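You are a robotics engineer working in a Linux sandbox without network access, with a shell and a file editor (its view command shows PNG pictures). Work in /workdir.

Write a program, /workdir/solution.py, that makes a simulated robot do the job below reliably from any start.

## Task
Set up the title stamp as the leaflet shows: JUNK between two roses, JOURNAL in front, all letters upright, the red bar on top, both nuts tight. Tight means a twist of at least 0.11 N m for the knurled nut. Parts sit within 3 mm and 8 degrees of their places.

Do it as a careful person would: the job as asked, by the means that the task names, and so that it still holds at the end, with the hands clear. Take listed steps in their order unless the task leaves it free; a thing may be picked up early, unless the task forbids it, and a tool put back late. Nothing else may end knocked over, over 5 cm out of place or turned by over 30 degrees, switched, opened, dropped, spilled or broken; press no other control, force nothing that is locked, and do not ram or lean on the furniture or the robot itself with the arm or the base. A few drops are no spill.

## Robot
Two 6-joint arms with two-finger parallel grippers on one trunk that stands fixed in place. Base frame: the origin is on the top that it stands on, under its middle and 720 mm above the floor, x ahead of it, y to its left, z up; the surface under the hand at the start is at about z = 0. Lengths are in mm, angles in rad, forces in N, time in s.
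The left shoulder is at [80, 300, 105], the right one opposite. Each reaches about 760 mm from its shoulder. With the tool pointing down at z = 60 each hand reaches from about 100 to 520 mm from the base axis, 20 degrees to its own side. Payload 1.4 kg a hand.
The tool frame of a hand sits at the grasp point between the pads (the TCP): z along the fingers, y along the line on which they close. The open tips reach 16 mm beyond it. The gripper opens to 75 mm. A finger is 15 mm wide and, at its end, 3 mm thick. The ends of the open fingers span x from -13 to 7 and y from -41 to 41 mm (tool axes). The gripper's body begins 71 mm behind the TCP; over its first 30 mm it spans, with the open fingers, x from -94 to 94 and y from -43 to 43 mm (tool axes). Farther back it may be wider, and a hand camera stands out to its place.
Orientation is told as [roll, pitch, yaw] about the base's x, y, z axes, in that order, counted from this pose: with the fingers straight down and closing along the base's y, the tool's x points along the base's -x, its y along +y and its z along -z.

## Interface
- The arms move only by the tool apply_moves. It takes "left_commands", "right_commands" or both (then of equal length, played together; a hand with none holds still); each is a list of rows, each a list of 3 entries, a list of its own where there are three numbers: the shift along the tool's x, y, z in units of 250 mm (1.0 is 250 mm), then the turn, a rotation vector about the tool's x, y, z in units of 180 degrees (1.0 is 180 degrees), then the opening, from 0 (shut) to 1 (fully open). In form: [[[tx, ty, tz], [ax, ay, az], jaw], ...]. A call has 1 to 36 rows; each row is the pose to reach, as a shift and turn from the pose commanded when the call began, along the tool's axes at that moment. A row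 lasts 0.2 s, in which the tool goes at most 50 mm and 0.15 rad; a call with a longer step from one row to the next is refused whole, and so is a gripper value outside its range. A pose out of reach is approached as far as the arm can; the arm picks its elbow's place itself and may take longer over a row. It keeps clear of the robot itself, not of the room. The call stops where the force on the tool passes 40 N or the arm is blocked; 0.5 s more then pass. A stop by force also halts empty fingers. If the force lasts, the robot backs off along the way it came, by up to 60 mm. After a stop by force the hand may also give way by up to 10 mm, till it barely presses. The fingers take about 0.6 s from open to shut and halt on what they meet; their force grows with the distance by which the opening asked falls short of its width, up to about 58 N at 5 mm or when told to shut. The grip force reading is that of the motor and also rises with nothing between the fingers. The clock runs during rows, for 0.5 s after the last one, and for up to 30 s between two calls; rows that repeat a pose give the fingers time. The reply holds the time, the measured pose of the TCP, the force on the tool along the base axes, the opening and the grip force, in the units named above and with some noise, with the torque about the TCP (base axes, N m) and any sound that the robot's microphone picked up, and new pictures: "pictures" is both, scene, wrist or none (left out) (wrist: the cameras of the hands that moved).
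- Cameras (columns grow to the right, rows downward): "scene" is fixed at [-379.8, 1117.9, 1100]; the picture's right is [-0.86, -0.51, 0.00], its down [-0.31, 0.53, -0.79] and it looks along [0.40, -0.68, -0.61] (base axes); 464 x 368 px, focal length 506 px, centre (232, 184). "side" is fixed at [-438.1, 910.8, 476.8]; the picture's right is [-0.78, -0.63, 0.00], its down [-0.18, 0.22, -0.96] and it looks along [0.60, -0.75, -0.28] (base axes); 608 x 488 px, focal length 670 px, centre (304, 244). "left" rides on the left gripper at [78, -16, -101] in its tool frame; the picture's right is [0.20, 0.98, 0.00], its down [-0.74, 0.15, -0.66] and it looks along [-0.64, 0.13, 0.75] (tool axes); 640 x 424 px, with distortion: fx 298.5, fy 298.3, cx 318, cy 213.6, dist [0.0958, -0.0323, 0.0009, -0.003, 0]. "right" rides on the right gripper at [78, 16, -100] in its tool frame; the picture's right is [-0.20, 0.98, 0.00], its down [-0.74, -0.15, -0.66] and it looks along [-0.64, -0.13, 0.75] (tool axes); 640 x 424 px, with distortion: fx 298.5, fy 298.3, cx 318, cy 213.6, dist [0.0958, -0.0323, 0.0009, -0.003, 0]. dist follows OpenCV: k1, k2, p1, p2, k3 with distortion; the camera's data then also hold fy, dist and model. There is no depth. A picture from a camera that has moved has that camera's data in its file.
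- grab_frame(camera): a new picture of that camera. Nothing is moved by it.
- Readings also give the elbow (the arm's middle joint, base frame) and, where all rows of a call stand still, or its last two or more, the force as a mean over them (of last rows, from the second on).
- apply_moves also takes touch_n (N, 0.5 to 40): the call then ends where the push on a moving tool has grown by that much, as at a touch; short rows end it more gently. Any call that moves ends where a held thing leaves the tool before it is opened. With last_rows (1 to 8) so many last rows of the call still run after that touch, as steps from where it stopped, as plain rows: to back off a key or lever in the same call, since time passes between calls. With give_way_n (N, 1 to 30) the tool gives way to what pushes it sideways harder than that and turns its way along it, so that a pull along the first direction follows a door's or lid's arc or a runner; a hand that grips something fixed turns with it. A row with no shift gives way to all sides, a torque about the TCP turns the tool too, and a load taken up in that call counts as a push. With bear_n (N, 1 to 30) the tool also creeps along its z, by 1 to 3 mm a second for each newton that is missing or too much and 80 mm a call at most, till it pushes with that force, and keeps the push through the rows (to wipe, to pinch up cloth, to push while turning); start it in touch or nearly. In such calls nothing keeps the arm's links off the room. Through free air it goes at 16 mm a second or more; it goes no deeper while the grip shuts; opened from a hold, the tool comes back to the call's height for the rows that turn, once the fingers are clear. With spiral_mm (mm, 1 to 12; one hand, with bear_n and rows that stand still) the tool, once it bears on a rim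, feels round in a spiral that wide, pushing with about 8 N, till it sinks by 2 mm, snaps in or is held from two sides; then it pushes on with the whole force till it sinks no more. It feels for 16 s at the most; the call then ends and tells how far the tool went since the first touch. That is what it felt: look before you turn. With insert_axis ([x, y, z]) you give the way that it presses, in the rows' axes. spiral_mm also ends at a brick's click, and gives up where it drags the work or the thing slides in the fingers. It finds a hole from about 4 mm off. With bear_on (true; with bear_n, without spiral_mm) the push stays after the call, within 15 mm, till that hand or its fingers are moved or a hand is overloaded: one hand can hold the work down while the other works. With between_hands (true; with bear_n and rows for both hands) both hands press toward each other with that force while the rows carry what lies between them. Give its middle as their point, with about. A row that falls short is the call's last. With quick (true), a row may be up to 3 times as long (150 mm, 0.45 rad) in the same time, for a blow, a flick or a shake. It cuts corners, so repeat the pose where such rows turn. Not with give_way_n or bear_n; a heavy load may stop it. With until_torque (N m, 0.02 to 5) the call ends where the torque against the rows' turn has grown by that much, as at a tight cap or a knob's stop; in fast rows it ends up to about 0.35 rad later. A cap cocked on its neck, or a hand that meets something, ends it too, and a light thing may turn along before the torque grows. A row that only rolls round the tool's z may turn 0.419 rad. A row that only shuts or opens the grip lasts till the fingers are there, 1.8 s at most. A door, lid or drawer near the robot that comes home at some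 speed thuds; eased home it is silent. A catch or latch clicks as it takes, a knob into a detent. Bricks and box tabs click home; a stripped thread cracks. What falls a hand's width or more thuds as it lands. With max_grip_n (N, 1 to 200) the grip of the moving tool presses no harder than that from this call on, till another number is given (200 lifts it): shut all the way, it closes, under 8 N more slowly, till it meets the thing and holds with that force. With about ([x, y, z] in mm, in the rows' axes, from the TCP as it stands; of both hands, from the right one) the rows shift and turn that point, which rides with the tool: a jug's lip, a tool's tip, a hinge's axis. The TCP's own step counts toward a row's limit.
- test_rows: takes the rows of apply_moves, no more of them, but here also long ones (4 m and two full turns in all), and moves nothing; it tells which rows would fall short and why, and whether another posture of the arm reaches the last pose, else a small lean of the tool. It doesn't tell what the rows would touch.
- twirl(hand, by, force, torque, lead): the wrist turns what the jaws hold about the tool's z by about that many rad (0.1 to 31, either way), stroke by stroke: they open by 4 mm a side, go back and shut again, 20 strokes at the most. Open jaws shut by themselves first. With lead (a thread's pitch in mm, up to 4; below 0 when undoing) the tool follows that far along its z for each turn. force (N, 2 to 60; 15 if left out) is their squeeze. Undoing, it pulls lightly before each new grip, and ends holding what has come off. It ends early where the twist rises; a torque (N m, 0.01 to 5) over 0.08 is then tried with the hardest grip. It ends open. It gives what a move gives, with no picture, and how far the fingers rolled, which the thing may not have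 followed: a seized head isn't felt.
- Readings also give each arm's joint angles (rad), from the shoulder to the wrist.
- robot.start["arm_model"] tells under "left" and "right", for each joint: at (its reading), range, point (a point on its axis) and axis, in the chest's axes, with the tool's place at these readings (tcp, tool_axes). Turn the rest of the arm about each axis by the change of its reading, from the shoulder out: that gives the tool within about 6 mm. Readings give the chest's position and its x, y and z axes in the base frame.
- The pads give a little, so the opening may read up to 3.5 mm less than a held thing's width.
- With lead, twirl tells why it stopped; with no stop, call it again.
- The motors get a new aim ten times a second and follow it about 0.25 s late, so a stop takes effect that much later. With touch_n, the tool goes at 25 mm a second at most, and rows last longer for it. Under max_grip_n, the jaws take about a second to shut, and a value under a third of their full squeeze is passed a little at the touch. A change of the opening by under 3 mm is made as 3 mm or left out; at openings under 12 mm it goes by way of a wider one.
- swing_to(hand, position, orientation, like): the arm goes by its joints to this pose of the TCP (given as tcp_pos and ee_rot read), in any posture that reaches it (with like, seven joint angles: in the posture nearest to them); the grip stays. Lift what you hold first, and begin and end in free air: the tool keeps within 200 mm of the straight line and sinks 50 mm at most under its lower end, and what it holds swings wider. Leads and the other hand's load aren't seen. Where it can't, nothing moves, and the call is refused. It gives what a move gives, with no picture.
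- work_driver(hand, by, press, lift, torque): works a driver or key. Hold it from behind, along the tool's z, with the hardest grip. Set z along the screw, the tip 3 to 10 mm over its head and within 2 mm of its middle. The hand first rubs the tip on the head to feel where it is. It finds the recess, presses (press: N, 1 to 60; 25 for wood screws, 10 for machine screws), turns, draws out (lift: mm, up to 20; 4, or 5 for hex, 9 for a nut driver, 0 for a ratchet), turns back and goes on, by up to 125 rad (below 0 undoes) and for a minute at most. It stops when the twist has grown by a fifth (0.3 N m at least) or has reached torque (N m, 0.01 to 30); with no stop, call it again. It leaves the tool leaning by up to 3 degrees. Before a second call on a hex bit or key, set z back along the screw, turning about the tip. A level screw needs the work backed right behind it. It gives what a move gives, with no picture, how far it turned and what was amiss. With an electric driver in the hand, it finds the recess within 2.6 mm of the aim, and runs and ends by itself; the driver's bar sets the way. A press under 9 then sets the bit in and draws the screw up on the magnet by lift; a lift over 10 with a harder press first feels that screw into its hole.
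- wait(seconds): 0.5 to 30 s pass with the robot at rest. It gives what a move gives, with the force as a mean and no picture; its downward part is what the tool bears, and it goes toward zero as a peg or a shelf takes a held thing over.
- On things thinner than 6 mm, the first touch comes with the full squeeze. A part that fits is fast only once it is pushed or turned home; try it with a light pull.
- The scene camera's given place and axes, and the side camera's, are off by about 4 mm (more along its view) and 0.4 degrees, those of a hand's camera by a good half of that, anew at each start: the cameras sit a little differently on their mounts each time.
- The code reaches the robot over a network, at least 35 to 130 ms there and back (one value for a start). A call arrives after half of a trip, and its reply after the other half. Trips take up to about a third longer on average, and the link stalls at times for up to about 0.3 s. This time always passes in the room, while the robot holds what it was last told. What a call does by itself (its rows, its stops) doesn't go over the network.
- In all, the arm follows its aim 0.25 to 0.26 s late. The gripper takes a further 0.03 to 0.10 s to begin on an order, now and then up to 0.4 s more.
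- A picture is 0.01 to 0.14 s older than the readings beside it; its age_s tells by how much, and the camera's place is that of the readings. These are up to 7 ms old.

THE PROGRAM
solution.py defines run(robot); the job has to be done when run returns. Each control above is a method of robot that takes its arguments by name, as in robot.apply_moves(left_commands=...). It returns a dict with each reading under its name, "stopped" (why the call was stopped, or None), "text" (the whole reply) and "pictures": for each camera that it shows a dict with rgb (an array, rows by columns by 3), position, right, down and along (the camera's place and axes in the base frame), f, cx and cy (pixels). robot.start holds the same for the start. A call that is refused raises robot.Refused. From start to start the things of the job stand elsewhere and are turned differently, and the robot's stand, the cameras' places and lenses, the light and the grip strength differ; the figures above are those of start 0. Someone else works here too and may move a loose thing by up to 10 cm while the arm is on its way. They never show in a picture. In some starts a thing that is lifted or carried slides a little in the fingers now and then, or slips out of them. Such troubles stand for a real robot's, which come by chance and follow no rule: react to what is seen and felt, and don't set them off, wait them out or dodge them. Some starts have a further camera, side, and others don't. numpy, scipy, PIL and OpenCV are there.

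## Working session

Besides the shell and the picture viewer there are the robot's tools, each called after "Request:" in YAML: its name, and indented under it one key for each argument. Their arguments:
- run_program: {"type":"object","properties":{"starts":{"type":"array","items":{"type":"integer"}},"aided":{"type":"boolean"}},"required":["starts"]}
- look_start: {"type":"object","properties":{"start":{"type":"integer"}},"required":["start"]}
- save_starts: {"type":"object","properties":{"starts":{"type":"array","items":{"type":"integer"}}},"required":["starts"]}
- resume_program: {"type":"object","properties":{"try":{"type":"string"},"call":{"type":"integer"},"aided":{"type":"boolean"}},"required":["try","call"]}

Start 0 reads:
time: 0.0
left_tcp_pos: [397.4, 297.1, 139.0]
left_ee_rot: [-0.005, 0.0, 0.005]
left_wrist_force: [-0.9, 0.0, -0.9]
left_torque: [0.01, 0.01, -0.02]
left_width: 75.0
left_grasp_force: 0.1
left_joint angles: [0.005, 0.436, 0.0, 1.234, 1.47, 1.566, 0.009]
left_elbow: [192.0, 298.9, 344.1]
right_tcp_pos: [397.8, -297.7, 131.5]
right_ee_rot: [0.006, 0.002, -0.005]
right_wrist_force: [0.4, -0.3, 0.0]
right_torque: [-0.03, -0.01, 0.02]
right_width: 75.0
right_grasp_force: 0.1
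right_joint angles: [0.003, 0.435, 0.0, 1.269, 1.44, 1.566, 0.009]
right_elbow: [190.9, -300.0, 343.9]
chest position: [-0.1, -0.1, 105.0]
chest axes: [[1.0, 0.0, 0.0], [0.0, 1.0, 0.0], [0.0, 0.0, 1.0]]
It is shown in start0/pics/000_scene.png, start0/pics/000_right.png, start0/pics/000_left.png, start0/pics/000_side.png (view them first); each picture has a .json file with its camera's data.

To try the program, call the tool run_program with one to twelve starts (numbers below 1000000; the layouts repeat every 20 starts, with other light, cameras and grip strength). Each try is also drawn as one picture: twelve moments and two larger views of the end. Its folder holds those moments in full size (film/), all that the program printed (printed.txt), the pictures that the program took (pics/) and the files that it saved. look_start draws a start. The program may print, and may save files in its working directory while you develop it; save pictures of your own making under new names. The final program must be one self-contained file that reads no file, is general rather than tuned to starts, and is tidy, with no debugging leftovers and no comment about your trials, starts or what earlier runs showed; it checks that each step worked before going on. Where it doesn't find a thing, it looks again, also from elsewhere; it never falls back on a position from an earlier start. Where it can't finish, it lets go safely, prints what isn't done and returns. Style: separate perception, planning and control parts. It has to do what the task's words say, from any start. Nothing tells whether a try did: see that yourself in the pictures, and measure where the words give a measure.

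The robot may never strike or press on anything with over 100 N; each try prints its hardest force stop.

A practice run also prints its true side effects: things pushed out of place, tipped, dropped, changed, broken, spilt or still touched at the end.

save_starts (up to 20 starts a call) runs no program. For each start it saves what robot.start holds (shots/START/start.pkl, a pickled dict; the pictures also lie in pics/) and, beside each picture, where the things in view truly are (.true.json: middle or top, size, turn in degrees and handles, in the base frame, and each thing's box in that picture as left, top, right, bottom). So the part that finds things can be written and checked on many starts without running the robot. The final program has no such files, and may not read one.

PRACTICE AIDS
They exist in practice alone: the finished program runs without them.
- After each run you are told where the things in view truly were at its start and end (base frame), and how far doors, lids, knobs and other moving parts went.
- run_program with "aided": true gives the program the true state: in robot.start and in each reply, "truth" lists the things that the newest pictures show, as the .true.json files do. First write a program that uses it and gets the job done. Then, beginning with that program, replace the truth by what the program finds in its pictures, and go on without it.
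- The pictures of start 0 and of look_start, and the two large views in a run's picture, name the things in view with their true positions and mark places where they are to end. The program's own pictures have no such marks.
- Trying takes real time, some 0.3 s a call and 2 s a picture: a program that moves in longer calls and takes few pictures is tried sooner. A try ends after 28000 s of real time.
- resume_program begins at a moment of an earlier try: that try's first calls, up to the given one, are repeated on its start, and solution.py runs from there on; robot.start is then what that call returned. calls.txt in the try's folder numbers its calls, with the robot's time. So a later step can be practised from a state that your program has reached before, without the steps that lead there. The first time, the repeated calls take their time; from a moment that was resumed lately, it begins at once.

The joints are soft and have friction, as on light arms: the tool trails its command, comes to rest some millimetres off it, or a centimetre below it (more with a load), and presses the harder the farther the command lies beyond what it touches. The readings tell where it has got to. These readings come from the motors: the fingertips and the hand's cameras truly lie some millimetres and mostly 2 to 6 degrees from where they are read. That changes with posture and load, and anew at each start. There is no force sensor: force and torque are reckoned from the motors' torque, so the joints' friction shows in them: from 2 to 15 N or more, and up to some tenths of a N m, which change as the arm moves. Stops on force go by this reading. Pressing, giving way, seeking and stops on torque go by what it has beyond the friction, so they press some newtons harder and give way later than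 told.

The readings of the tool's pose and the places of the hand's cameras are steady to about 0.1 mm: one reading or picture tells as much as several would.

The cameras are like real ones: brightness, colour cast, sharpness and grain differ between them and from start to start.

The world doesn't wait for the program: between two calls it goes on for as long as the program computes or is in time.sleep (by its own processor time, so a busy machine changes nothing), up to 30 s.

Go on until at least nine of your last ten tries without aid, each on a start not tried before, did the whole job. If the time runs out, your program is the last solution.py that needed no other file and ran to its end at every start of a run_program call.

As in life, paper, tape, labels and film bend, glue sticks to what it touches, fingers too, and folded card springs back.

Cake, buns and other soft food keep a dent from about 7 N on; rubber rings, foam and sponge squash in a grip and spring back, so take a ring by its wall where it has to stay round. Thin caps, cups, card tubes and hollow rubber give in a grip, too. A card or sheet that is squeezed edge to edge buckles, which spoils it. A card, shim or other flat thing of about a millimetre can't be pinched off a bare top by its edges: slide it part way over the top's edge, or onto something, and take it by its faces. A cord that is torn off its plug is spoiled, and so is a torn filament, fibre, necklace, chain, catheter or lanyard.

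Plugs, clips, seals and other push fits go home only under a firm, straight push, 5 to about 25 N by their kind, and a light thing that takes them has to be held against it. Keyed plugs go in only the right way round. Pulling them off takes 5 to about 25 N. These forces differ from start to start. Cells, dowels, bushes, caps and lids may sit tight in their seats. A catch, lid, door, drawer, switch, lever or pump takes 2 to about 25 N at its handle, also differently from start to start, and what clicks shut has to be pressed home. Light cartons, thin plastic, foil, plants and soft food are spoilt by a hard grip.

```bash
cd /workdir; ls -laR . | head -50; cat start0/pics/*.json; nproc; free -g; python3 -c "import cv2, scipy, numpy; print(cv2.__version__, scipy.__version__, numpy.__version__)"; pip list 2>/dev/null
```

```text
.:
total 16
drwxr-xr-x  4 agent agent 4096 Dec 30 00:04 .
drwxr-xr-x 22 root  root  4096 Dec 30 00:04 ..
drwxr-xr-x  2 agent agent 4096 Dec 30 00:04 pics
drwxr-xr-x  3 agent agent 4096 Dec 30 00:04 start0

./pics:
total 8
drwxr-xr-x 2 agent agent 4096 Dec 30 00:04 .
drwxr-xr-x 4 agent agent 4096 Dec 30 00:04 ..

./start0:
total 12
drwxr-xr-x 3 agent agent 4096 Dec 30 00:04 .
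drwxr-xr-x 4 agent agent 4096 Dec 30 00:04 ..
drwxr-xr-x 2 agent agent 4096 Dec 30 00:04 pics

./start0/pics:
total 1276
drwxr-xr-x 2 agent agent   4096 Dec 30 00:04 .
drwxr-xr-x 3 agent agent   4096 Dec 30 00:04 ..
-rw-r--r-- 1 agent agent    273 Jan  1  1970 000_left.json
-rw-r--r-- 1 agent agent 292002 Jan  1  1970 000_left.png
-rw-r--r-- 1 agent agent    273 Jan  1  1970 000_right.json
-rw-r--r-- 1 agent agent 286360 Jan  1  1970 000_right.png
-rw-r--r-- 1 agent agent    197 Jan  1  1970 000_scene.json
-rw-r--r-- 1 agent agent 293528 Jan  1  1970 000_scene.png
-rw-r--r-- 1 agent agent    195 Jan  1  1970 000_side.json
-rw-r--r-- 1 agent agent 404354 Jan  1  1970 000_side.png
{"position": [318.6, 280.9, 239.8], "right": [-0.2058, 0.9786, -0.005], "down": [0.7376, 0.1585, 0.6564], "along": [0.6431, 0.1314, -0.7545], "f": 298.5, "cx": 318.0, "cy": 213.6, "fy": 298.3, "dist": [0.0958, -0.0323, 0.0009, -0.003, 0], "model": "radial", "age_s": 0.023}{"position": [319.5, -280.4, 231.6], "right": [0.21, 0.9777, 0.0045], "down": [0.7378, -0.1615, 0.6554], "along": [0.6415, -0.1343, -0.7552], "f": 298.5, "cx": 318.0, "cy": 213.6, "fy": 298.3, "dist": [0.0958, -0.0323, 0.0009, -0.003, 0], "model": "radial", "age_s": 0.038}{"position": [-379.8, 1117.9, 1100.0], "right": [-0.8628, -0.5055, 0.0], "down": [-0.31, 0.5291, -0.7899], "along": [0.3993, -0.6815, -0.6132], "f": 505.5, "cx": 232.0, "cy": 184.0, "age_s": 0.045}{"position": [-438.1, 910.8, 476.8], "right": [-0.7788, -0.6272, 0.0], "down": [-0.1763, 0.2189, -0.9597], "along": [0.602, -0.7474, -0.281], "f": 670.4, "cx": 304.0, "cy": 244.0, "age_s": 0.023}2
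               total        used        free      shared  buff/cache   available
Mem:               3           0           3           0           0           3
Swap:              0           0           0
4.12.0 1.16.1 2.3.5
```

View /workdir/start0/pics/000_scene.png

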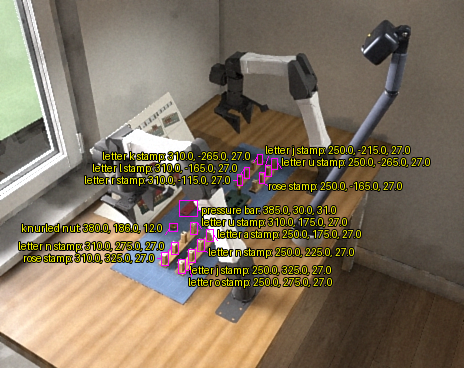

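View /workdir/start0/pics/000_right.png

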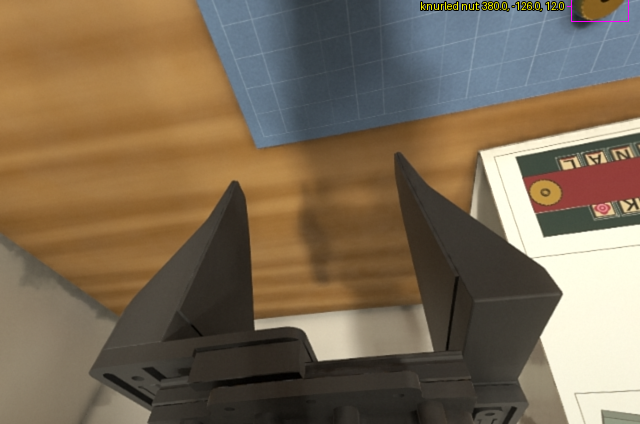

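View /workdir/start0/pics/000_left.png

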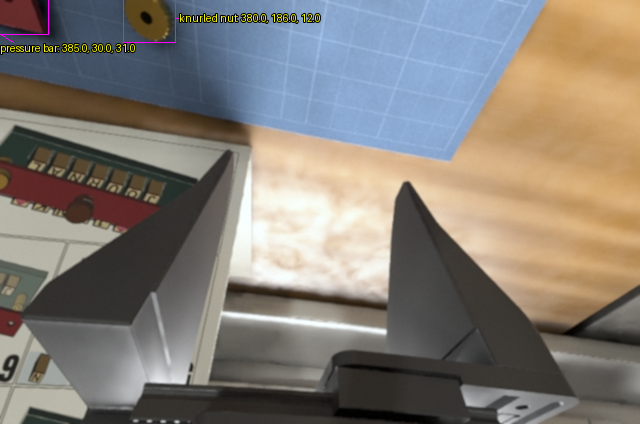

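View /workdir/start0/pics/000_side.png

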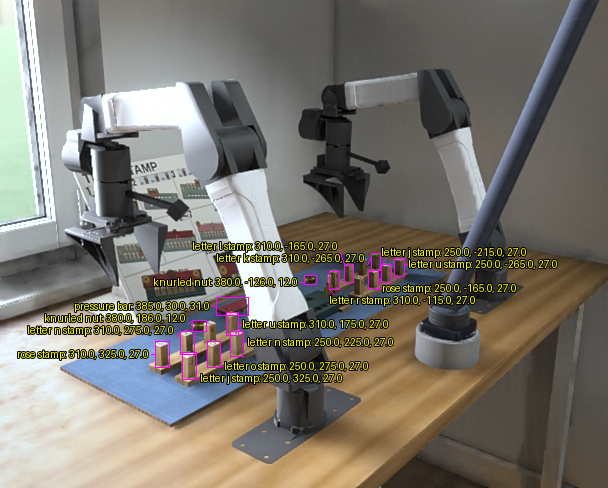

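Request:
save_starts:
  starts: [0,1,2,3,4,5,6,7,8,9,10,11,12,13,14,15,16,17,18,19]

```text
shots/0: start.pkl, pics/000_scene.true.json, pics/000_right.true.json, pics/000_left.true.json, pics/000_side.true.json
shots/1: start.pkl, pics/000_scene.true.json, pics/000_right.true.json, pics/000_left.true.json, pics/000_side.true.json
shots/2: start.pkl, pics/000_scene.true.json, pics/000_right.true.json, pics/000_left.true.json, pics/000_side.true.json
shots/3: start.pkl, pics/000_scene.true.json, pics/000_right.true.json, pics/000_left.true.json, pics/000_side.true.json
shots/4: start.pkl, pics/000_scene.true.json, pics/000_right.true.json, pics/000_left.true.json, pics/000_side.true.json
shots/5: start.pkl, pics/000_scene.true.json, pics/000_right.true.json, pics/000_left.true.json, pics/000_side.true.json
shots/6: start.pkl, pics/000_scene.true.json, pics/000_right.true.json, pics/000_left.true.json, pics/000_side.true.json
shots/7: start.pkl, pics/000_scene.true.json, pics/000_right.true.json, pics/000_left.true.json, pics/000_side.true.json
shots/8: start.pkl, pics/000_scene.true.json, pics/000_right.true.json, pics/000_left.true.json, pics/000_side.true.json
shots/9: start.pkl, pics/000_scene.true.json, pics/000_right.true.json, pics/000_left.true.json, pics/000_side.true.json
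shots/10: start.pkl, pics/000_scene.true.json, pics/000_right.true.json, pics/000_left.true.json, pics/000_side.true.json
shots/11: start.pkl, pics/000_scene.true.json, pics/000_right.true.json, pics/000_left.true.json, pics/000_side.true.json
shots/12: start.pkl, pics/000_scene.true.json, pics/000_right.true.json, pics/000_left.true.json, pics/000_side.true.json
shots/13: start.pkl, pics/000_scene.true.json, pics/000_right.true.json, pics/000_left.true.json, pics/000_side.true.json
shots/14: start.pkl, pics/000_scene.true.json, pics/000_right.true.json, pics/000_left.true.json, pics/000_side.true.json
shots/15: start.pkl, pics/000_scene.true.json, pics/000_right.true.json, pics/000_left.true.json, pics/000_side.true.json
shots/16: start.pkl, pics/000_scene.true.json, pics/000_right.true.json, pics/000_left.true.json, pics/000_side.true.json
shots/17: start.pkl, pics/000_scene.true.json, pics/000_right.true.json, pics/000_left.true.json, pics/000_side.true.json
shots/18: start.pkl, pics/000_scene.true.json, pics/000_right.true.json, pics/000_left.true.json, pics/000_side.true.json
shots/19: start.pkl, pics/000_scene.true.json, pics/000_right.true.json, pics/000_left.true.json, pics/000_side.true.json
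```

Request:
look_start:
  start: 1

```text
time: 0.0
left_tcp_pos: [397.3, 297.1, 132.3]
left_ee_rot: [-0.005, 0.002, 0.004]
left_wrist_force: [0.1, 0.4, 0.2]
left_torque: [0.01, 0.02, -0.01]
left_width: 74.9
left_grasp_force: 0.0
left_joint angles: [0.005, 0.435, 0.0, 1.264, 1.443, 1.566, 0.009]
left_elbow: [190.9, 298.9, 344.1]
right_tcp_pos: [399.1, -297.5, 131.2]
right_ee_rot: [0.005, -0.004, -0.004]
right_wrist_force: [0.3, 0.0, -0.7]
right_torque: [0.02, -0.02, 0.01]
right_width: 74.9
right_grasp_force: 0.0
right_joint angles: [0.003, 0.435, 0.0, 1.269, 1.433, 1.566, 0.007]
right_elbow: [191.0, -299.0, 343.9]
chest position: [0.0, 0.1, 105.0]
chest axes: [[1.0, 0.0, 0.0], [0.0, 1.0, 0.0], [0.0, 0.0, 1.0]]
pictures: runs/002_start1/pics/000_scene.png, runs/002_start1/pics/000_right.png, runs/002_start1/pics/000_left.png, runs/002_start1/pics/000_side.png
```

```bash
cd /workdir; ls -R shots/0 runs; for f in shots/0/pics/*.true.json; do echo $f; cat $f; echo; done; python3 -c "
import pickle
s=pickle.load(open('shots/0/start.pkl','rb'))
for k,v in s.items():
    if k=='pictures':
        for c,p in v.items(): print(c,{a:(b if a!='rgb' else b.shape) for a,b in p.items()})
    else: print(k,repr(v))
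"
```

```text
runs:
002_start1

runs/002_start1:
pics

runs/002_start1/pics:
000_left.json
000_left.png
000_right.json
000_right.png
000_scene.json
000_scene.png
000_side.json
000_side.png

shots/0:
pics
start.pkl

shots/0/pics:
000_left.json
000_left.png
000_left.true.json
000_right.json
000_right.png
000_right.true.json
000_scene.json
000_scene.png
000_scene.true.json
000_side.json
000_side.png
000_side.true.json
shots/0/pics/000_left.true.json
{"time_s": 0.0, "things": [{"name": "rose stamp", "centre": [310.0, 325.0, 27.0], "size": [14.0, 14.0, 42.0], "yaw": -90.0, "tilt": 0, "foot_top_z": [6.0, 48.0]}, {"name": "letter j stamp", "centre": [250.0, 325.0, 27.0], "size": [14.0, 14.0, 42.0], "yaw": -90.0, "tilt": 0, "foot_top_z": [6.0, 48.0]}, {"name": "letter u stamp", "centre": [250.0, -265.0, 27.0], "size": [14.0, 14.0, 42.0], "yaw": 0.0, "tilt": 0, "foot_top_z": [6.0, 48.0]}, {"name": "letter n stamp", "centre": [250.0, 225.0, 27.0], "size": [14.0, 14.0, 42.0], "yaw": 0.0, "tilt": 0, "foot_top_z": [6.0, 48.0]}, {"name": "letter k stamp", "centre": [310.0, -265.0, 27.0], "size": [14.0, 14.0, 42.0], "yaw": -90.0, "tilt": 0, "foot_top_z": [6.0, 48.0]}, {"name": "rose stamp", "centre": [250.0, -165.0, 27.0], "size": [14.0, 14.0, 42.0], "yaw": -180.0, "tilt": 0, "foot_top_z": [6.0, 48.0]}, {"name": "letter j stamp", "centre": [250.0, -215.0, 27.0], "size": [14.0, 14.0, 42.0], "yaw": -90.0, "tilt": 0, "foot_top_z": [6.0, 48.0]}, {"name": "letter o stamp", "centre": [250.0, 275.0, 27.0], "size": [14.0, 14.0, 42.0], "yaw": -90.0, "tilt": 0, "foot_top_z": [6.0, 48.0]}, {"name": "letter u stamp", "centre": [310.0, 175.0, 27.0], "size": [14.0, 14.0, 42.0], "yaw": -180.0, "tilt": 0, "foot_top_z": [6.0, 48.0]}, {"name": "letter r stamp", "centre": [310.0, -115.0, 27.0], "size":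 [14.0, 14.0, 42.0], "yaw": -90.0, "tilt": 0, "foot_top_z": [6.0, 48.0]}, {"name": "letter n stamp", "centre": [310.0, 275.0, 27.0], "size": [14.0, 14.0, 42.0], "yaw": 0.0, "tilt": 0, "foot_top_z": [6.0, 48.0]}, {"name": "letter a stamp", "centre": [250.0, 175.0, 27.0], "size": [14.0, 14.0, 42.0], "yaw": -90.0, "tilt": 0, "foot_top_z": [6.0, 48.0]}, {"name": "letter l stamp", "centre": [310.0, -165.0, 27.0], "size": [14.0, 14.0, 42.0], "yaw": -90.0, "tilt": 0, "foot_top_z": [6.0, 48.0]}, {"name": "pressure bar", "centre": [385.0, 30.0, 31.0], "size": [190.0, 34.0, 34.0], "yaw": -90.0, "tilt": 0, "foot_top_z": [14.0, 48.0], "box": [-21, -9, 48, 34]}, {"name": "knurled nut", "centre": [380.0, 186.0, 12.0], "size": [24.0, 24.0, 11.0], "yaw": -90.0, "tilt": 0, "foot_top_z": [6.0, 17.0], "box": [123, -6, 175, 42]}, {"name": "knurled nut", "centre": [380.0, -126.0, 12.0], "size": [24.0, 24.0, 11.0], "yaw": -90.0, "tilt": 0, "foot_top_z": [6.0, 17.0]}]}
shots/0/pics/000_right.true.json
{"time_s": 0.0, "things": [{"name": "rose stamp", "centre": [310.0, 325.0, 27.0], "size": [14.0, 14.0, 42.0], "yaw": -90.0, "tilt": 0, "foot_top_z": [6.0, 48.0]}, {"name": "letter j stamp", "centre": [250.0, 325.0, 27.0], "size": [14.0, 14.0, 42.0], "yaw": -90.0, "tilt": 0, "foot_top_z": [6.0, 48.0]}, {"name": "letter u stamp", "centre": [250.0, -265.0, 27.0], "size": [14.0, 14.0, 42.0], "yaw": 0.0, "tilt": 0, "foot_top_z": [6.0, 48.0]}, {"name": "letter n stamp", "centre": [250.0, 225.0, 27.0], "size": [14.0, 14.0, 42.0], "yaw": 0.0, "tilt": 0, "foot_top_z": [6.0, 48.0]}, {"name": "letter k stamp", "centre": [310.0, -265.0, 27.0], "size": [14.0, 14.0, 42.0], "yaw": -90.0, "tilt": 0, "foot_top_z": [6.0, 48.0]}, {"name": "rose stamp", "centre": [250.0, -165.0, 27.0], "size": [14.0, 14.0, 42.0], "yaw":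 -180.0, "tilt": 0, "foot_top_z": [6.0, 48.0]}, {"name": "letter j stamp", "centre": [250.0, -215.0, 27.0], "size": [14.0, 14.0, 42.0], "yaw": -90.0, "tilt": 0, "foot_top_z": [6.0, 48.0]}, {"name": "letter o stamp", "centre": [250.0, 275.0, 27.0], "size": [14.0, 14.0, 42.0], "yaw": -90.0, "tilt": 0, "foot_top_z": [6.0, 48.0]}, {"name": "letter u stamp", "centre": [310.0, 175.0, 27.0], "size": [14.0, 14.0, 42.0], "yaw": -180.0, "tilt": 0, "foot_top_z": [6.0, 48.0]}, {"name": "letter r stamp", "centre": [310.0, -115.0, 27.0], "size": [14.0, 14.0, 42.0], "yaw": -90.0, "tilt": 0, "foot_top_z": [6.0, 48.0]}, {"name": "letter n stamp", "centre": [310.0, 275.0, 27.0], "size": [14.0, 14.0, 42.0], "yaw": 0.0, "tilt": 0, "foot_top_z": [6.0, 48.0]}, {"name": "letter a stamp", "centre": [250.0, 175.0, 27.0], "size": [14.0, 14.0, 42.0], "yaw": -90.0, "tilt": 0, "foot_top_z": [6.0, 48.0]}, {"name": "letter l stamp", "centre": [310.0, -165.0, 27.0], "size": [14.0, 14.0, 42.0], "yaw": -90.0, "tilt": 0, "foot_top_z": [6.0, 48.0]}, {"name": "pressure bar", "centre": [385.0, 30.0, 31.0], "size": [190.0, 34.0, 34.0], "yaw": -90.0, "tilt": 0, "foot_top_z": [14.0, 48.0]}, {"name": "knurled nut", "centre": [380.0, 186.0, 12.0], "size": [24.0, 24.0, 11.0], "yaw": -90.0, "tilt": 0, "foot_top_z": [6.0, 17.0]}, {"name": "knurled nut", "centre": [380.0, -126.0, 12.0], "size": [24.0, 24.0, 11.0], "yaw": -90.0, "tilt": 0, "foot_top_z": [6.0, 17.0], "box": [571, -6, 628, 21]}]}
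shots/0/pics/000_scene.true.json
{"time_s": 0.0, "things": [{"name": "rose stamp", "centre": [310.0, 325.0, 27.0], "size": [14.0, 14.0, 42.0], "yaw": -90.0, "tilt": 0, "foot_top_z": [6.0, 48.0], "box": [161, 252, 168, 265]}, {"name": "letter j stamp", "centre": [250.0, 325.0, 27.0], "size": [14.0, 14.0, 42.0], "yaw": -90.0, "tilt": 0, "foot_top_z": [6.0, 48.0], "box": [178, 259, 185, 273]}, {"name": "letter u stamp", "centre": [250.0, -265.0, 27.0], "size": [14.0, 14.0, 42.0], "yaw": 0.0, "tilt": 0, "foot_top_z": [6.0, 48.0], "box": [271, 158, 277, 169]}, {"name": "letter n stamp", "centre": [250.0, 225.0, 27.0], "size": [14.0, 14.0, 42.0], "yaw": 0.0, "tilt": 0, "foot_top_z": [6.0, 48.0], "box": [197, 239, 204, 251]}, {"name": "letter k stamp", "centre": [310.0, -265.0, 27.0], "size": [14.0, 14.0, 42.0], "yaw": -90.0, "tilt": 0, "foot_top_z": [6.0, 48.0], "box": [257, 154, 262, 164]}, {"name": "rose stamp", "centre": [250.0, -165.0, 27.0], "size": [14.0, 14.0, 42.0], "yaw": -180.0, "tilt": 0, "foot_top_z": [6.0, 48.0], "box": [259, 172, 264, 183]}, {"name": "letter j stamp", "centre": [250.0, -215.0, 27.0], "size": [14.0, 14.0, 42.0], "yaw": -90.0, "tilt": 0, "foot_top_z": [6.0, 48.0], "box": [265, 165, 271, 176]}, {"name": "letter o stamp", "centre": [250.0, 275.0, 27.0], "size": [14.0, 14.0, 42.0], "yaw": -90.0, "tilt": 0, "foot_top_z": [6.0, 48.0], "box": [188, 249, 195, 262]}, {"name": "letter u stamp", "centre": [310.0, 175.0, 27.0], "size": [14.0, 14.0, 42.0], "yaw": -180.0, "tilt": 0, "foot_top_z": [6.0, 48.0], "box": [190, 222, 197, 234]}, {"name": "letter r stamp", "centre": [310.0, -115.0, 27.0], "size": [14.0, 14.0, 42.0], "yaw": -90.0, "tilt": 0, "foot_top_z": [6.0, 48.0], "box": [237, 174, 242, 185]}, {"name": "letter n stamp", "centre": [310.0, 275.0, 27.0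], "size": [14.0, 14.0, 42.0], "yaw": 0.0, "tilt": 0, "foot_top_z": [6.0, 48.0], "box": [171, 242, 178, 254]}, {"name": "letter a stamp", "centre": [250.0, 175.0, 27.0], "size": [14.0, 14.0, 42.0], "yaw": -90.0, "tilt": 0, "foot_top_z": [6.0, 48.0], "box": [206, 229, 213, 241]}, {"name": "letter l stamp", "centre": [310.0, -165.0, 27.0], "size": [14.0, 14.0, 42.0], "yaw": -90.0, "tilt": 0, "foot_top_z": [6.0, 48.0], "box": [244, 167, 249, 178]}, {"name": "pressure bar", "centre": [385.0, 30.0, 31.0], "size": [190.0, 34.0, 34.0], "yaw": -90.0, "tilt": 0, "foot_top_z": [14.0, 48.0], "box": [179, 200, 197, 216]}, {"name": "knurled nut", "centre": [380.0, 186.0, 12.0], "size": [24.0, 24.0, 11.0], "yaw": -90.0, "tilt": 0, "foot_top_z": [6.0, 17.0], "box": [169, 223, 177, 231]}, {"name": "knurled nut", "centre": [380.0, -126.0, 12.0], "size": [24.0, 24.0, 11.0], "yaw": -90.0, "tilt": 0, "foot_top_z": [6.0, 17.0]}]}
shots/0/pics/000_side.true.json
{"time_s": 0.0, "things": [{"name": "rose stamp", "centre": [310.0, 325.0, 27.0], "size": [14.0, 14.0, 42.0], "yaw": -90.0, "tilt": 0, "foot_top_z": [6.0, 48.0], "box": [155, 341, 169, 367]}, {"name": "letter j stamp", "centre": [250.0, 325.0, 27.0], "size": [14.0, 14.0, 42.0], "yaw": -90.0, "tilt": 0, "foot_top_z": [6.0, 48.0], "box": [182, 352, 196, 379]}, {"name": "letter u stamp", "centre": [250.0, -265.0, 27.0], "size": [14.0, 14.0, 42.0], "yaw": 0.0, "tilt": 0, "foot_top_z": [6.0, 48.0], "box": [394, 258, 404, 276]}, {"name": "letter n stamp", "centre": [250.0, 225.0, 27.0], "size": [14.0, 14.0, 42.0], "yaw": 0.0, "tilt": 0, "foot_top_z": [6.0, 48.0], "box": [230, 331, 243, 356]}, {"name": "letter k stamp", "centre": [310.0, -265.0, 27.0], "size": [14.0, 14.0, 42.0], "yaw": -90.0, "tilt": 0, "foot_top_z": [6.0, 48.0], "box": [371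, 253, 380, 270]}, {"name": "rose stamp", "centre": [250.0, -165.0, 27.0], "size": [14.0, 14.0, 42.0], "yaw": -180.0, "tilt": 0, "foot_top_z": [6.0, 48.0], "box": [368, 270, 378, 289]}, {"name": "letter j stamp", "centre": [250.0, -215.0, 27.0], "size": [14.0, 14.0, 42.0], "yaw": -90.0, "tilt": 0, "foot_top_z": [6.0, 48.0], "box": [381, 264, 391, 282]}, {"name": "letter o stamp", "centre": [250.0, 275.0, 27.0], "size": [14.0, 14.0, 42.0], "yaw": -90.0, "tilt": 0, "foot_top_z": [6.0, 48.0], "box": [207, 341, 220, 367]}, {"name": "letter u stamp", "centre": [310.0, 175.0, 27.0], "size": [14.0, 14.0, 42.0], "yaw": -180.0, "tilt": 0, "foot_top_z": [6.0, 48.0], "box": [226, 312, 238, 335]}, {"name": "letter r stamp", "centre": [310.0, -115.0, 27.0], "size": [14.0, 14.0, 42.0], "yaw": -90.0, "tilt": 0, "foot_top_z": [6.0, 48.0], "box": [329, 270, 339, 289]}, {"name": "letter n stamp", "centre": [310.0, 275.0, 27.0], "size": [14.0, 14.0, 42.0], "yaw": 0.0, "tilt": 0, "foot_top_z": [6.0, 48.0], "box": [180, 331, 194, 354]}, {"name": "letter a stamp", "centre": [250.0, 175.0, 27.0], "size": [14.0, 14.0, 42.0], "yaw": -90.0, "tilt": 0, "foot_top_z": [6.0, 48.0]}, {"name": "letter l stamp", "centre": [310.0, -165.0, 27.0], "size": [14.0, 14.0, 42.0], "yaw": -90.0, "tilt": 0, "foot_top_z": [6.0, 48.0], "box": [344, 264, 353, 282]}, {"name": "pressure bar", "centre": [385.0, 30.0, 31.0], "size": [190.0, 34.0, 34.0], "yaw": -90.0, "tilt": 0, "foot_top_z": [14.0, 48.0], "box": [216, 297, 248, 315]}, {"name": "knurled nut", "centre": [380.0, 186.0, 12.0], "size": [24.0, 24.0, 11.0], "yaw": -90.0, "tilt": 0, "foot_top_z": [6.0, 17.0], "box": [192, 320, 206, 331]}, {"name": "knurled nut", "centre": [380.0, -126.0, 12.0], "size": [24.0, 24.0, 11.0], "yaw": -90.0, "tilt": 0, "foot_top_z": [6.0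, 17.0], "box": [304, 275, 316, 284]}]}
stopped None
text 'time: 0.0\nleft_tcp_pos: [397.4, 297.1, 139.0]\nleft_ee_rot: [-0.005, 0.0, 0.005]\nleft_wrist_force: [-0.9, 0.0, -0.9]\nleft_torque: [0.01, 0.01, -0.02]\nleft_width: 75.0\nleft_grasp_force: 0.1\nleft_joint angles: [0.005, 0.436, 0.0, 1.234, 1.47, 1.566, 0.009]\nleft_elbow: [192.0, 298.9, 344.1]\nright_tcp_pos: [397.8, -297.7, 131.5]\nright_ee_rot: [0.006, 0.002, -0.005]\nright_wrist_force: [0.4, -0.3, 0.0]\nright_torque: [-0.03, -0.01, 0.02]\nright_width: 75.0\nright_grasp_force: 0.1\nright_joint angles: [0.003, 0.435, 0.0, 1.269, 1.44, 1.566, 0.009]\nright_elbow: [190.9, -300.0, 343.9]\nchest position: [-0.1, -0.1, 105.0]\nchest axes: [[1.0, 0.0, 0.0], [0.0, 1.0, 0.0], [0.0, 0.0, 1.0]]'
time 0.0
left_tcp_pos [397.4, 297.1, 139.0]
left_ee_rot [-0.005, 0.0, 0.005]
left_wrist_force [-0.9, 0.0, -0.9]
left_torque [0.01, 0.01, -0.02]
left_width 75.0
left_grasp_force 0.1
left_joint angles [0.005, 0.436, 0.0, 1.234, 1.47, 1.566, 0.009]
left_elbow [192.0, 298.9, 344.1]
right_tcp_pos [397.8, -297.7, 131.5]
right_ee_rot [0.006, 0.002, -0.005]
right_wrist_force [0.4, -0.3, 0.0]
right_torque [-0.03, -0.01, 0.02]
right_width 75.0
right_grasp_force 0.1
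right_joint angles [0.003, 0.435, 0.0, 1.269, 1.44, 1.566, 0.009]
right_elbow [190.9, -300.0, 343.9]
chest position [-0.1, -0.1, 105.0]
chest axes [[1.0, 0.0, 0.0], [0.0, 1.0, 0.0], [0.0, 0.0, 1.0]]
scene {'position': array([-379.8, 1117.9, 1100. ]), 'right': array([-0.8628, -0.5055,  0.    ]), 'down': array([-0.31  ,  0.5291, -0.7899]), 'along': array([ 0.3993, -0.6815, -0.6132]), 'f': 505.5, 'cx': 232.0, 'cy': 184.0, 'age_s': 0.045, 'rgb': (368, 464, 3)}
right {'position': array([ 319.5, -280.4,  231.6]), 'right': array([0.21  , 0.9777, 0.0045]), 'down': array([ 0.7378, -0.1615,  0.6554]), 'along': array([ 0.6415, -0.1343, -0.7552]), 'f': 298.5, 'cx': 318.0, 'cy': 213.6, 'fy': 298.3, 'dist': array([ 0.0958, -0.0323,  0.0009, -0.003 ,  0.    ]), 'model': 'radial', 'age_s': 0.038, 'rgb': (424, 640, 3)}
left {'position': array([318.6, 280.9, 239.8]), 'right': array([-0.2058,  0.9786, -0.005 ]), 'down': array([0.7376, 0.1585, 0.6564]), 'along': array([ 0.6431,  0.1314, -0.7545]), 'f': 298.5, 'cx': 318.0, 'cy': 213.6, 'fy': 298.3, 'dist': array([ 0.0958, -0.0323,  0.0009, -0.003 ,  0.    ]), 'model': 'radial', 'age_s': 0.023, 'rgb': (424, 640, 3)}
side {'position': array([-438.1,  910.8,  476.8]), 'right': array([-0.7788, -0.6272,  0.    ]), 'down': array([-0.1763,  0.2189, -0.9597]), 'along': array([ 0.602 , -0.7474, -0.281 ]), 'f': 670.4, 'cx': 304.0, 'cy': 244.0, 'age_s': 0.023, 'rgb': (488, 608, 3)}
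arm_model {'left': {'at': [0.00489, 0.4372, 0.0, 1.23465, 1.46957, 1.56591, 0.00942], 'range': [[-2.58309, 3.01942], [-1.53589, 2.05949], [0.0, 0.0], [0.03491, 3.05433], [-1.53589, 1.53589], [0.03491, 3.10669], [-2.05949, 2.05949]], 'point': [[60.0, 300.0, -40.9], [80.0, 299.9, 0.0], [80.0, 299.9, 0.0], [191.8, 299.3, 239.2], [441.6, 298.1, 274.2], [481.1, 297.9, 200.2], [441.6, 298.0, 164.9]], 'axis': [[0.0, 0.0, -1.0], [0.0049, 1.0, 0.0], [0.0, 0.0, 0.0], [0.0049, 1.0, 0.0], [0.0049, 1.0, 0.0], [1.0, -0.0049, 0.0003], [-0.0003, 0.0049, 1.0]], 'slides': [False, False, False, False, False, False, False], 'tcp': [397.6, 297.1, 33.9], 'tool_axes': [[-1.0, -0.0045, -0.0003], [-0.0045, 1.0, -0.0049], [0.0003, -0.0049, -1.0]]}, 'right': {'at': [0.00332, 0.43459, 0.0, 1.26833, 1.43972, 1.56608, 0.0089], 'range': [[-2.58309, 3.01942], [-1.53589, 2.05949], [0.0, 0.0], [0.03491, 3.05433], [-1.53589, 1.53589], [0.03491, 3.10669], [-2.05949, 2.05949]], 'point': [[60.0, -300.0, -40.9], [80.0, -299.9, 0.0], [80.0, -299.9, 0.0], [191.2, -299.5, 239.5], [441.9, -298.7, 266.7], [481.4, -298.6, 192.7], [441.8, -298.5, 157.4]], 'axis': [[0.0, 0.0, 1.0], [-0.0034, 1.0, 0.0], [0.0, 0.0, 0.0], [-0.0034, 1.0, 0.0], [-0.0034, 1.0, 0.0], [-1.0, -0.0034, 0.0009], [-0.0009, 0.0046, -1.0]], 'slides': [False, False, False, False, False, False, False], 'tcp': [397.7, -297.7, 26.5], 'tool_axes': [[-1.0, 0.0055, 0.001], [0.0055, 1.0, 0.0046], [-0.0009, 0.0046, -1.0]]}}
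```

View /workdir/runs/002_start1/pics/000_side.png

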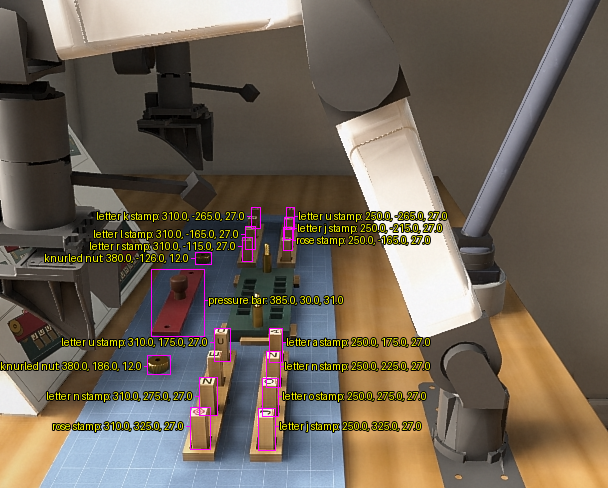

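```bash
cd /workdir; python3 -c "
import json,pickle
for s in range(20):
    t=json.load(open(f'shots/{s}/pics/000_scene.true.json'))
    st=pickle.load(open(f'shots/{s}/start.pkl','rb'))
    print(s, list(st['pictures'].keys()), st['left_tcp_pos'], st['right_tcp_pos'], st['chest position'], st['pictures']['scene']['position'], st['pictures']['scene']['rgb'].shape, st['pictures']['left']['rgb'].shape, st['pictures']['left']['f'])
    print('   ', ' | '.join(f\"{x['name'].replace('letter ','').replace(' stamp','')[:4]} {x['centre'][0]:.0f},{x['centre'][1]:.0f},{x['centre'][2]:.0f} {x['yaw']:.0f}\" for x in t['things']))
"
```

```text
0 ['scene', 'right', 'left', 'side'] [397.4, 297.1, 139.0] [397.8, -297.7, 131.5] [-0.1, -0.1, 105.0] [-379.8 1117.9 1100. ] (368, 464, 3) (424, 640, 3) 298.5
    rose 310,325,27 -90 | j 250,325,27 -90 | u 250,-265,27 0 | n 250,225,27 0 | k 310,-265,27 -90 | rose 250,-165,27 -180 | j 250,-215,27 -90 | o 250,275,27 -90 | u 310,175,27 -180 | r 310,-115,27 -90 | n 310,275,27 0 | a 250,175,27 -90 | l 310,-165,27 -90 | pres 385,30,31 -90 | knur 380,186,12 -90 | knur 380,-126,12 -90
1 ['scene', 'right', 'left', 'side'] [397.3, 297.1, 132.3] [399.1, -297.5, 131.2] [0.0, 0.1, 105.0] [-251.6 -484.8  607.7] (368, 464, 3) (424, 640, 3) 298.5
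    rose 310,325,27 -90 | j 250,325,27 -90 | u 250,-265,27 0 | n 250,225,27 0 | k 310,-265,27 -90 | rose 250,-165,27 -180 | j 250,-215,27 -90 | o 250,275,27 -90 | u 310,175,27 -180 | r 310,-115,27 -90 | n 310,275,27 0 | a 250,175,27 -90 | l 310,-165,27 -90 | pres 385,30,31 -90 | knur 380,186,12 -90 | knur 380,-126,12 -90
2 ['scene', 'right', 'left', 'side'] [399.7, 297.6, 112.3] [397.6, -297.3, 131.2] [0.1, -0.1, 105.2] [ 369.6 -550.5  769.7] (368, 464, 3) (424, 640, 3) 298.5
    rose 310,275,27 -90 | j 250,275,27 -90 | u 250,-315,27 0 | n 250,175,27 0 | k 310,-315,27 -90 | rose 250,-215,27 -180 | j 250,-265,27 -90 | o 250,225,27 -90 | u 310,125,27 -180 | r 310,-165,27 -90 | n 310,225,27 0 | a 250,125,27 -90 | l 310,-215,27 -90 | pres 385,-20,31 -90 | knur 372,118,12 -57 | knur 380,-176,12 -90
3 ['scene', 'right', 'left', 'side'] [396.8, 297.4, 132.0] [398.1, -297.6, 130.9] [0.0, 0.0, 105.0] [-207.   305.4  776.7] (368, 464, 3) (424, 640, 3) 298.5
    rose 310,225,27 -90 | j 250,225,27 -90 | u 250,-365,27 0 | n 250,125,27 0 | k 310,-365,27 -90 | rose 250,-265,27 -180 | j 250,-315,27 -90 | o 250,175,27 -90 | u 310,75,27 -180 | r 310,-215,27 -90 | n 310,175,27 0 | a 250,75,27 -90 | l 310,-265,27 -90 | pres 385,-70,31 -90 | knur 380,86,12 -90 | knur 380,-226,12 -90
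4 ['scene', 'right', 'left', 'side'] [399.8, 297.1, 119.0] [399.1, -297.7, 130.9] [0.3, 0.0, 104.9] [ 407.9  802.1 1018.2] (368, 464, 3) (424, 640, 3) 298.5
    rose 310,275,27 -90 | j 250,275,27 -90 | u 250,-315,27 0 | n 250,175,27 0 | k 310,-315,27 -90 | rose 250,-215,27 -180 | j 250,-265,27 -90 | o 250,225,27 -90 | u 310,125,27 -180 | r 310,-165,27 -90 | n 310,225,27 0 | a 250,125,27 -90 | l 310,-215,27 -90 | pres 385,-20,31 -90 | knur 383,122,12 96 | knur 380,-176,12 -90
5 ['scene', 'right', 'left', 'side'] [398.0, 297.5, 140.2] [396.9, -297.4, 131.3] [0.1, -0.1, 105.1] [649.2 199.  842.3] (368, 464, 3) (424, 640, 3) 298.5
    rose 310,275,27 -90 | j 250,275,27 -90 | u 250,-315,27 0 | n 250,175,27 0 | k 310,-315,27 -90 | rose 250,-215,27 -180 | j 250,-265,27 -90 | o 250,225,27 -90 | u 310,125,27 -180 | r 310,-165,27 -90 | n 310,225,27 0 | a 250,125,27 -90 | l 310,-215,27 -90 | pres 399,-112,23 60 | knur 383,126,12 -176 | knur 396,-187,12 -179
6 ['scene', 'right', 'left', 'side'] [399.4, 297.3, 118.5] [398.0, -297.4, 131.0] [0.1, -0.1, 104.9] [-298.6  413.9  628.8] (368, 464, 3) (424, 640, 3) 298.5
    rose 310,175,27 -90 | j 250,175,27 -90 | u 250,-415,27 0 | n 250,75,27 0 | k 310,-415,27 -90 | rose 250,-315,27 -180 | j 250,-365,27 -90 | o 250,125,27 -90 | u 310,25,27 -180 | r 310,-265,27 -90 | n 310,125,27 0 | a 250,25,27 -90 | l 310,-315,27 -90 | pres 385,-120,31 -90 | knur 360,19,12 -15 | knur 380,-276,12 -90
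7 ['scene', 'right', 'left', 'side'] [398.5, 297.5, 126.8] [398.6, -297.5, 131.0] [-0.1, 0.0, 104.9] [-108.9 -616.5  580.4] (368, 464, 3) (424, 640, 3) 298.5
    rose 310,275,27 -90 | j 250,275,27 -90 | u 250,-315,27 0 | n 250,175,27 0 | k 310,-315,27 -90 | rose 250,-215,27 -180 | j 250,-265,27 -90 | o 250,225,27 -90 | u 310,125,27 -180 | r 310,-165,27 -90 | n 310,225,27 0 | a 250,125,27 -90 | l 310,-215,27 -90 | pres 397,7,31 77 | knur 380,136,12 -90 | knur 380,-176,12 -90
8 ['scene', 'right', 'left', 'side'] [398.6, 297.3, 131.9] [398.0, -297.8, 131.1] [-0.0, 0.0, 104.8] [ 268.7 -560.6  750.4] (368, 464, 3) (424, 640, 3) 298.5
    rose 310,325,27 -90 | j 271,345,27 -48 | u 250,-265,27 0 | n 250,225,27 0 | k 310,-265,27 -90 | rose 250,-165,27 -180 | j 250,-215,27 -90 | o 250,275,27 -90 | u 310,175,27 -180 | r 310,-115,27 -90 | n 310,275,27 0 | a 250,175,27 -90 | l 310,-165,27 -90 | pres 386,58,31 -95 | knur 380,186,12 -90 | knur 366,-118,12 110
9 ['scene', 'right', 'left', 'side'] [398.9, 297.2, 131.8] [399.2, -298.0, 130.9] [-0.0, -0.1, 105.1] [707.9 194.6 804.3] (368, 464, 3) (424, 640, 3) 298.5
    rose 310,275,27 -90 | j 250,275,27 -90 | u 250,-315,27 0 | n 250,175,27 0 | k 310,-315,27 -90 | rose 250,-215,27 -180 | j 250,-265,27 -90 | o 250,225,27 -90 | u 310,125,27 -180 | r 310,-165,27 -90 | n 310,225,27 0 | a 250,125,27 -90 | l 310,-215,27 -90 | pres 397,-125,28 -76 | knur 380,136,12 -90 | knur 380,-176,12 -90
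10 ['scene', 'right', 'left', 'side'] [398.3, 297.0, 138.4] [398.9, -297.9, 131.3] [0.0, -0.1, 105.0] [674.6 208.7 852.2] (368, 464, 3) (424, 640, 3) 298.5
    rose 310,275,27 -90 | j 250,275,27 -90 | u 250,-315,27 0 | n 250,175,27 0 | k 310,-315,27 -90 | rose 250,-215,27 -180 | j 250,-265,27 -90 | o 250,225,27 -90 | u 310,125,27 -180 | r 310,-165,27 -90 | n 310,225,27 0 | a 250,125,27 -90 | l 310,-215,27 -90 | pres 385,-20,31 -90 | knur 380,136,12 -90 | knur 380,-176,12 -90
11 ['scene', 'right', 'left', 'side'] [398.9, 297.4, 132.9] [398.6, -297.6, 131.0] [0.0, 0.1, 104.8] [ 309.1  763.8 1035.5] (368, 464, 3) (424, 640, 3) 298.5
    rose 310,275,27 -90 | j 250,275,27 -90 | u 250,-315,27 0 | n 250,175,27 0 | k 310,-315,27 -90 | rose 250,-215,27 -180 | j 250,-265,27 -90 | o 250,225,27 -90 | u 310,125,27 -180 | r 310,-165,27 -90 | n 310,225,27 0 | a 250,125,27 -90 | l 310,-215,27 -90 | pres 385,-20,31 -90 | knur 390,125,12 -1 | knur 380,-176,12 -90
12 ['scene', 'right', 'left', 'side'] [398.4, 297.4, 134.2] [397.3, -297.5, 129.8] [0.2, -0.0, 104.9] [506.2 840.6 970.1] (368, 464, 3) (424, 640, 3) 298.5
    rose 260,325,27 -90 | j 200,325,27 -90 | u 180,-285,27 -53 | n 200,225,27 0 | k 260,-265,27 -90 | rose 200,-165,27 -180 | j 200,-215,27 -90 | o 200,275,27 -90 | u 260,175,27 -180 | r 260,-115,27 -90 | n 260,275,27 0 | a 200,175,27 -90 | l 260,-165,27 -90 | pres 335,30,31 -90 | knur 330,186,12 -90 | knur 330,-126,12 -90
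13 ['scene', 'right', 'left', 'side'] [399.7, 297.4, 114.5] [397.4, -297.7, 131.6] [-0.0, -0.1, 104.9] [-78.4 335.7 849. ] (368, 464, 3) (424, 640, 3) 298.5
    rose 310,225,27 -90 | j 250,225,27 -90 | u 250,-365,27 0 | n 250,125,27 0 | k 310,-365,27 -90 | rose 250,-265,27 -180 | j 250,-315,27 -90 | o 250,175,27 -90 | u 310,75,27 -180 | r 310,-215,27 -90 | n 310,175,27 0 | a 250,75,27 -90 | l 310,-265,27 -90 | pres 362,-116,29 90 | knur 380,86,12 -90 | knur 380,-226,12 -90
14 ['scene', 'right', 'left', 'side'] [398.2, 297.5, 134.1] [397.2, -297.3, 131.1] [0.1, 0.1, 105.2] [-133.  -402.9  837.8] (368, 464, 3) (424, 640, 3) 298.5
    rose 260,325,27 -90 | j 200,325,27 -90 | u 200,-265,27 0 | n 200,225,27 0 | k 260,-265,27 -90 | rose 200,-165,27 -180 | j 200,-215,27 -90 | o 200,275,27 -90 | u 260,175,27 -180 | r 260,-115,27 -90 | n 260,275,27 0 | a 200,175,27 -90 | l 260,-165,27 -90 | pres 359,33,29 -98 | knur 330,186,12 -90 | knur 331,-107,12 -19
15 ['scene', 'right', 'left', 'side'] [397.5, 297.0, 132.0] [398.4, -297.8, 131.0] [0.1, 0.1, 104.9] [721.  209.7 787.4] (368, 464, 3) (424, 640, 3) 298.5
    rose 310,275,27 -90 | j 250,275,27 -90 | u 250,-315,27 0 | n 250,175,27 0 | k 310,-315,27 -90 | rose 250,-215,27 -180 | j 250,-265,27 -90 | o 250,225,27 -90 | u 310,125,27 -180 | r 310,-165,27 -90 | n 310,225,27 0 | a 250,125,27 -90 | l 310,-215,27 -90 | pres 385,-20,31 -90 | knur 399,156,12 3 | knur 380,-176,12 -90
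16 ['scene', 'right', 'left', 'side'] [397.3, 297.9, 132.4] [399.5, -297.3, 130.6] [0.1, -0.0, 105.2] [393.  563.  726.1] (368, 464, 3) (424, 640, 3) 298.5
    rose 310,275,27 -90 | j 250,275,27 -90 | u 250,-315,27 0 | n 250,175,27 0 | k 310,-315,27 -90 | rose 250,-215,27 -180 | j 250,-265,27 -90 | o 250,225,27 -90 | u 310,125,27 -180 | r 310,-165,27 -90 | n 310,225,27 0 | a 250,125,27 -90 | l 310,-215,27 -90 | pres 363,-6,29 -83 | knur 380,136,12 -90 | knur 362,-156,12 -104
17 ['scene', 'right', 'left', 'side'] [397.1, 297.4, 132.5] [399.6, -297.3, 130.8] [0.0, 0.0, 105.1] [-622.9 1051.1 1044.8] (368, 464, 3) (424, 640, 3) 298.5
    rose 310,325,27 -90 | j 250,325,27 -90 | u 250,-265,27 0 | n 250,225,27 0 | k 310,-265,27 -90 | rose 250,-165,27 -180 | j 250,-215,27 -90 | o 250,275,27 -90 | u 310,175,27 -180 | r 310,-115,27 -90 | n 310,275,27 0 | a 250,175,27 -90 | l 310,-165,27 -90 | pres 385,30,31 -90 | knur 362,201,12 -138 | knur 380,-126,12 -90
18 ['scene', 'right', 'left', 'side'] [397.9, 297.7, 131.9] [398.0, -297.9, 130.9] [0.1, 0.2, 105.0] [ 301.3  761.8 1039. ] (368, 464, 3) (424, 640, 3) 298.5
    rose 310,275,27 -90 | j 250,275,27 -90 | u 250,-315,27 0 | n 250,175,27 0 | k 310,-315,27 -90 | rose 250,-215,27 -180 | j 250,-265,27 -90 | o 250,225,27 -90 | u 310,125,27 -180 | r 310,-165,27 -90 | n 310,225,27 0 | a 250,125,27 -90 | l 310,-215,27 -90 | pres 403,-37,29 62 | knur 390,146,12 -28 | knur 380,-176,12 -90
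19 ['scene', 'right', 'left', 'side'] [400.1, 297.2, 108.2] [398.2, -297.3, 130.8] [0.1, -0.1, 105.0] [722.4 157.2 812.7] (368, 464, 3) (424, 640, 3) 298.5
    rose 310,275,27 -90 | j 250,275,27 -90 | u 250,-315,27 0 | n 250,175,27 0 | k 310,-315,27 -90 | rose 250,-215,27 -180 | j 250,-265,27 -90 | o 250,225,27 -90 | u 310,125,27 -180 | r 310,-165,27 -90 | n 310,225,27 0 | a 250,125,27 -90 | l 310,-215,27 -90 | pres 385,-20,31 -90 | knur 370,148,12 -104 | knur 361,-158,12 -2
```

```bash
cd /workdir; python3 -c "
import pickle,cv2,numpy as np
ims=[]
for s in range(20):
    st=pickle.load(open(f'shots/{s}/start.pkl','rb'))
    im=st['pictures']['scene']['rgb'][:,:,::-1].copy()
    im=cv2.resize(im,(464,368))
    cv2.putText(im,str(s),(5,25),0,0.8,(0,255,255),2)
    ims.append(im)
cv2.imwrite('/tmp/a.png',np.vstack([np.hstack(ims[i*4:i*4+4]) for i in range(3)]))
cv2.imwrite('/tmp/b.png',np.vstack([np.hstack(ims[i*4:i*4+4]) for i in range(3,5)]))
"
```

```text
(no output)
```

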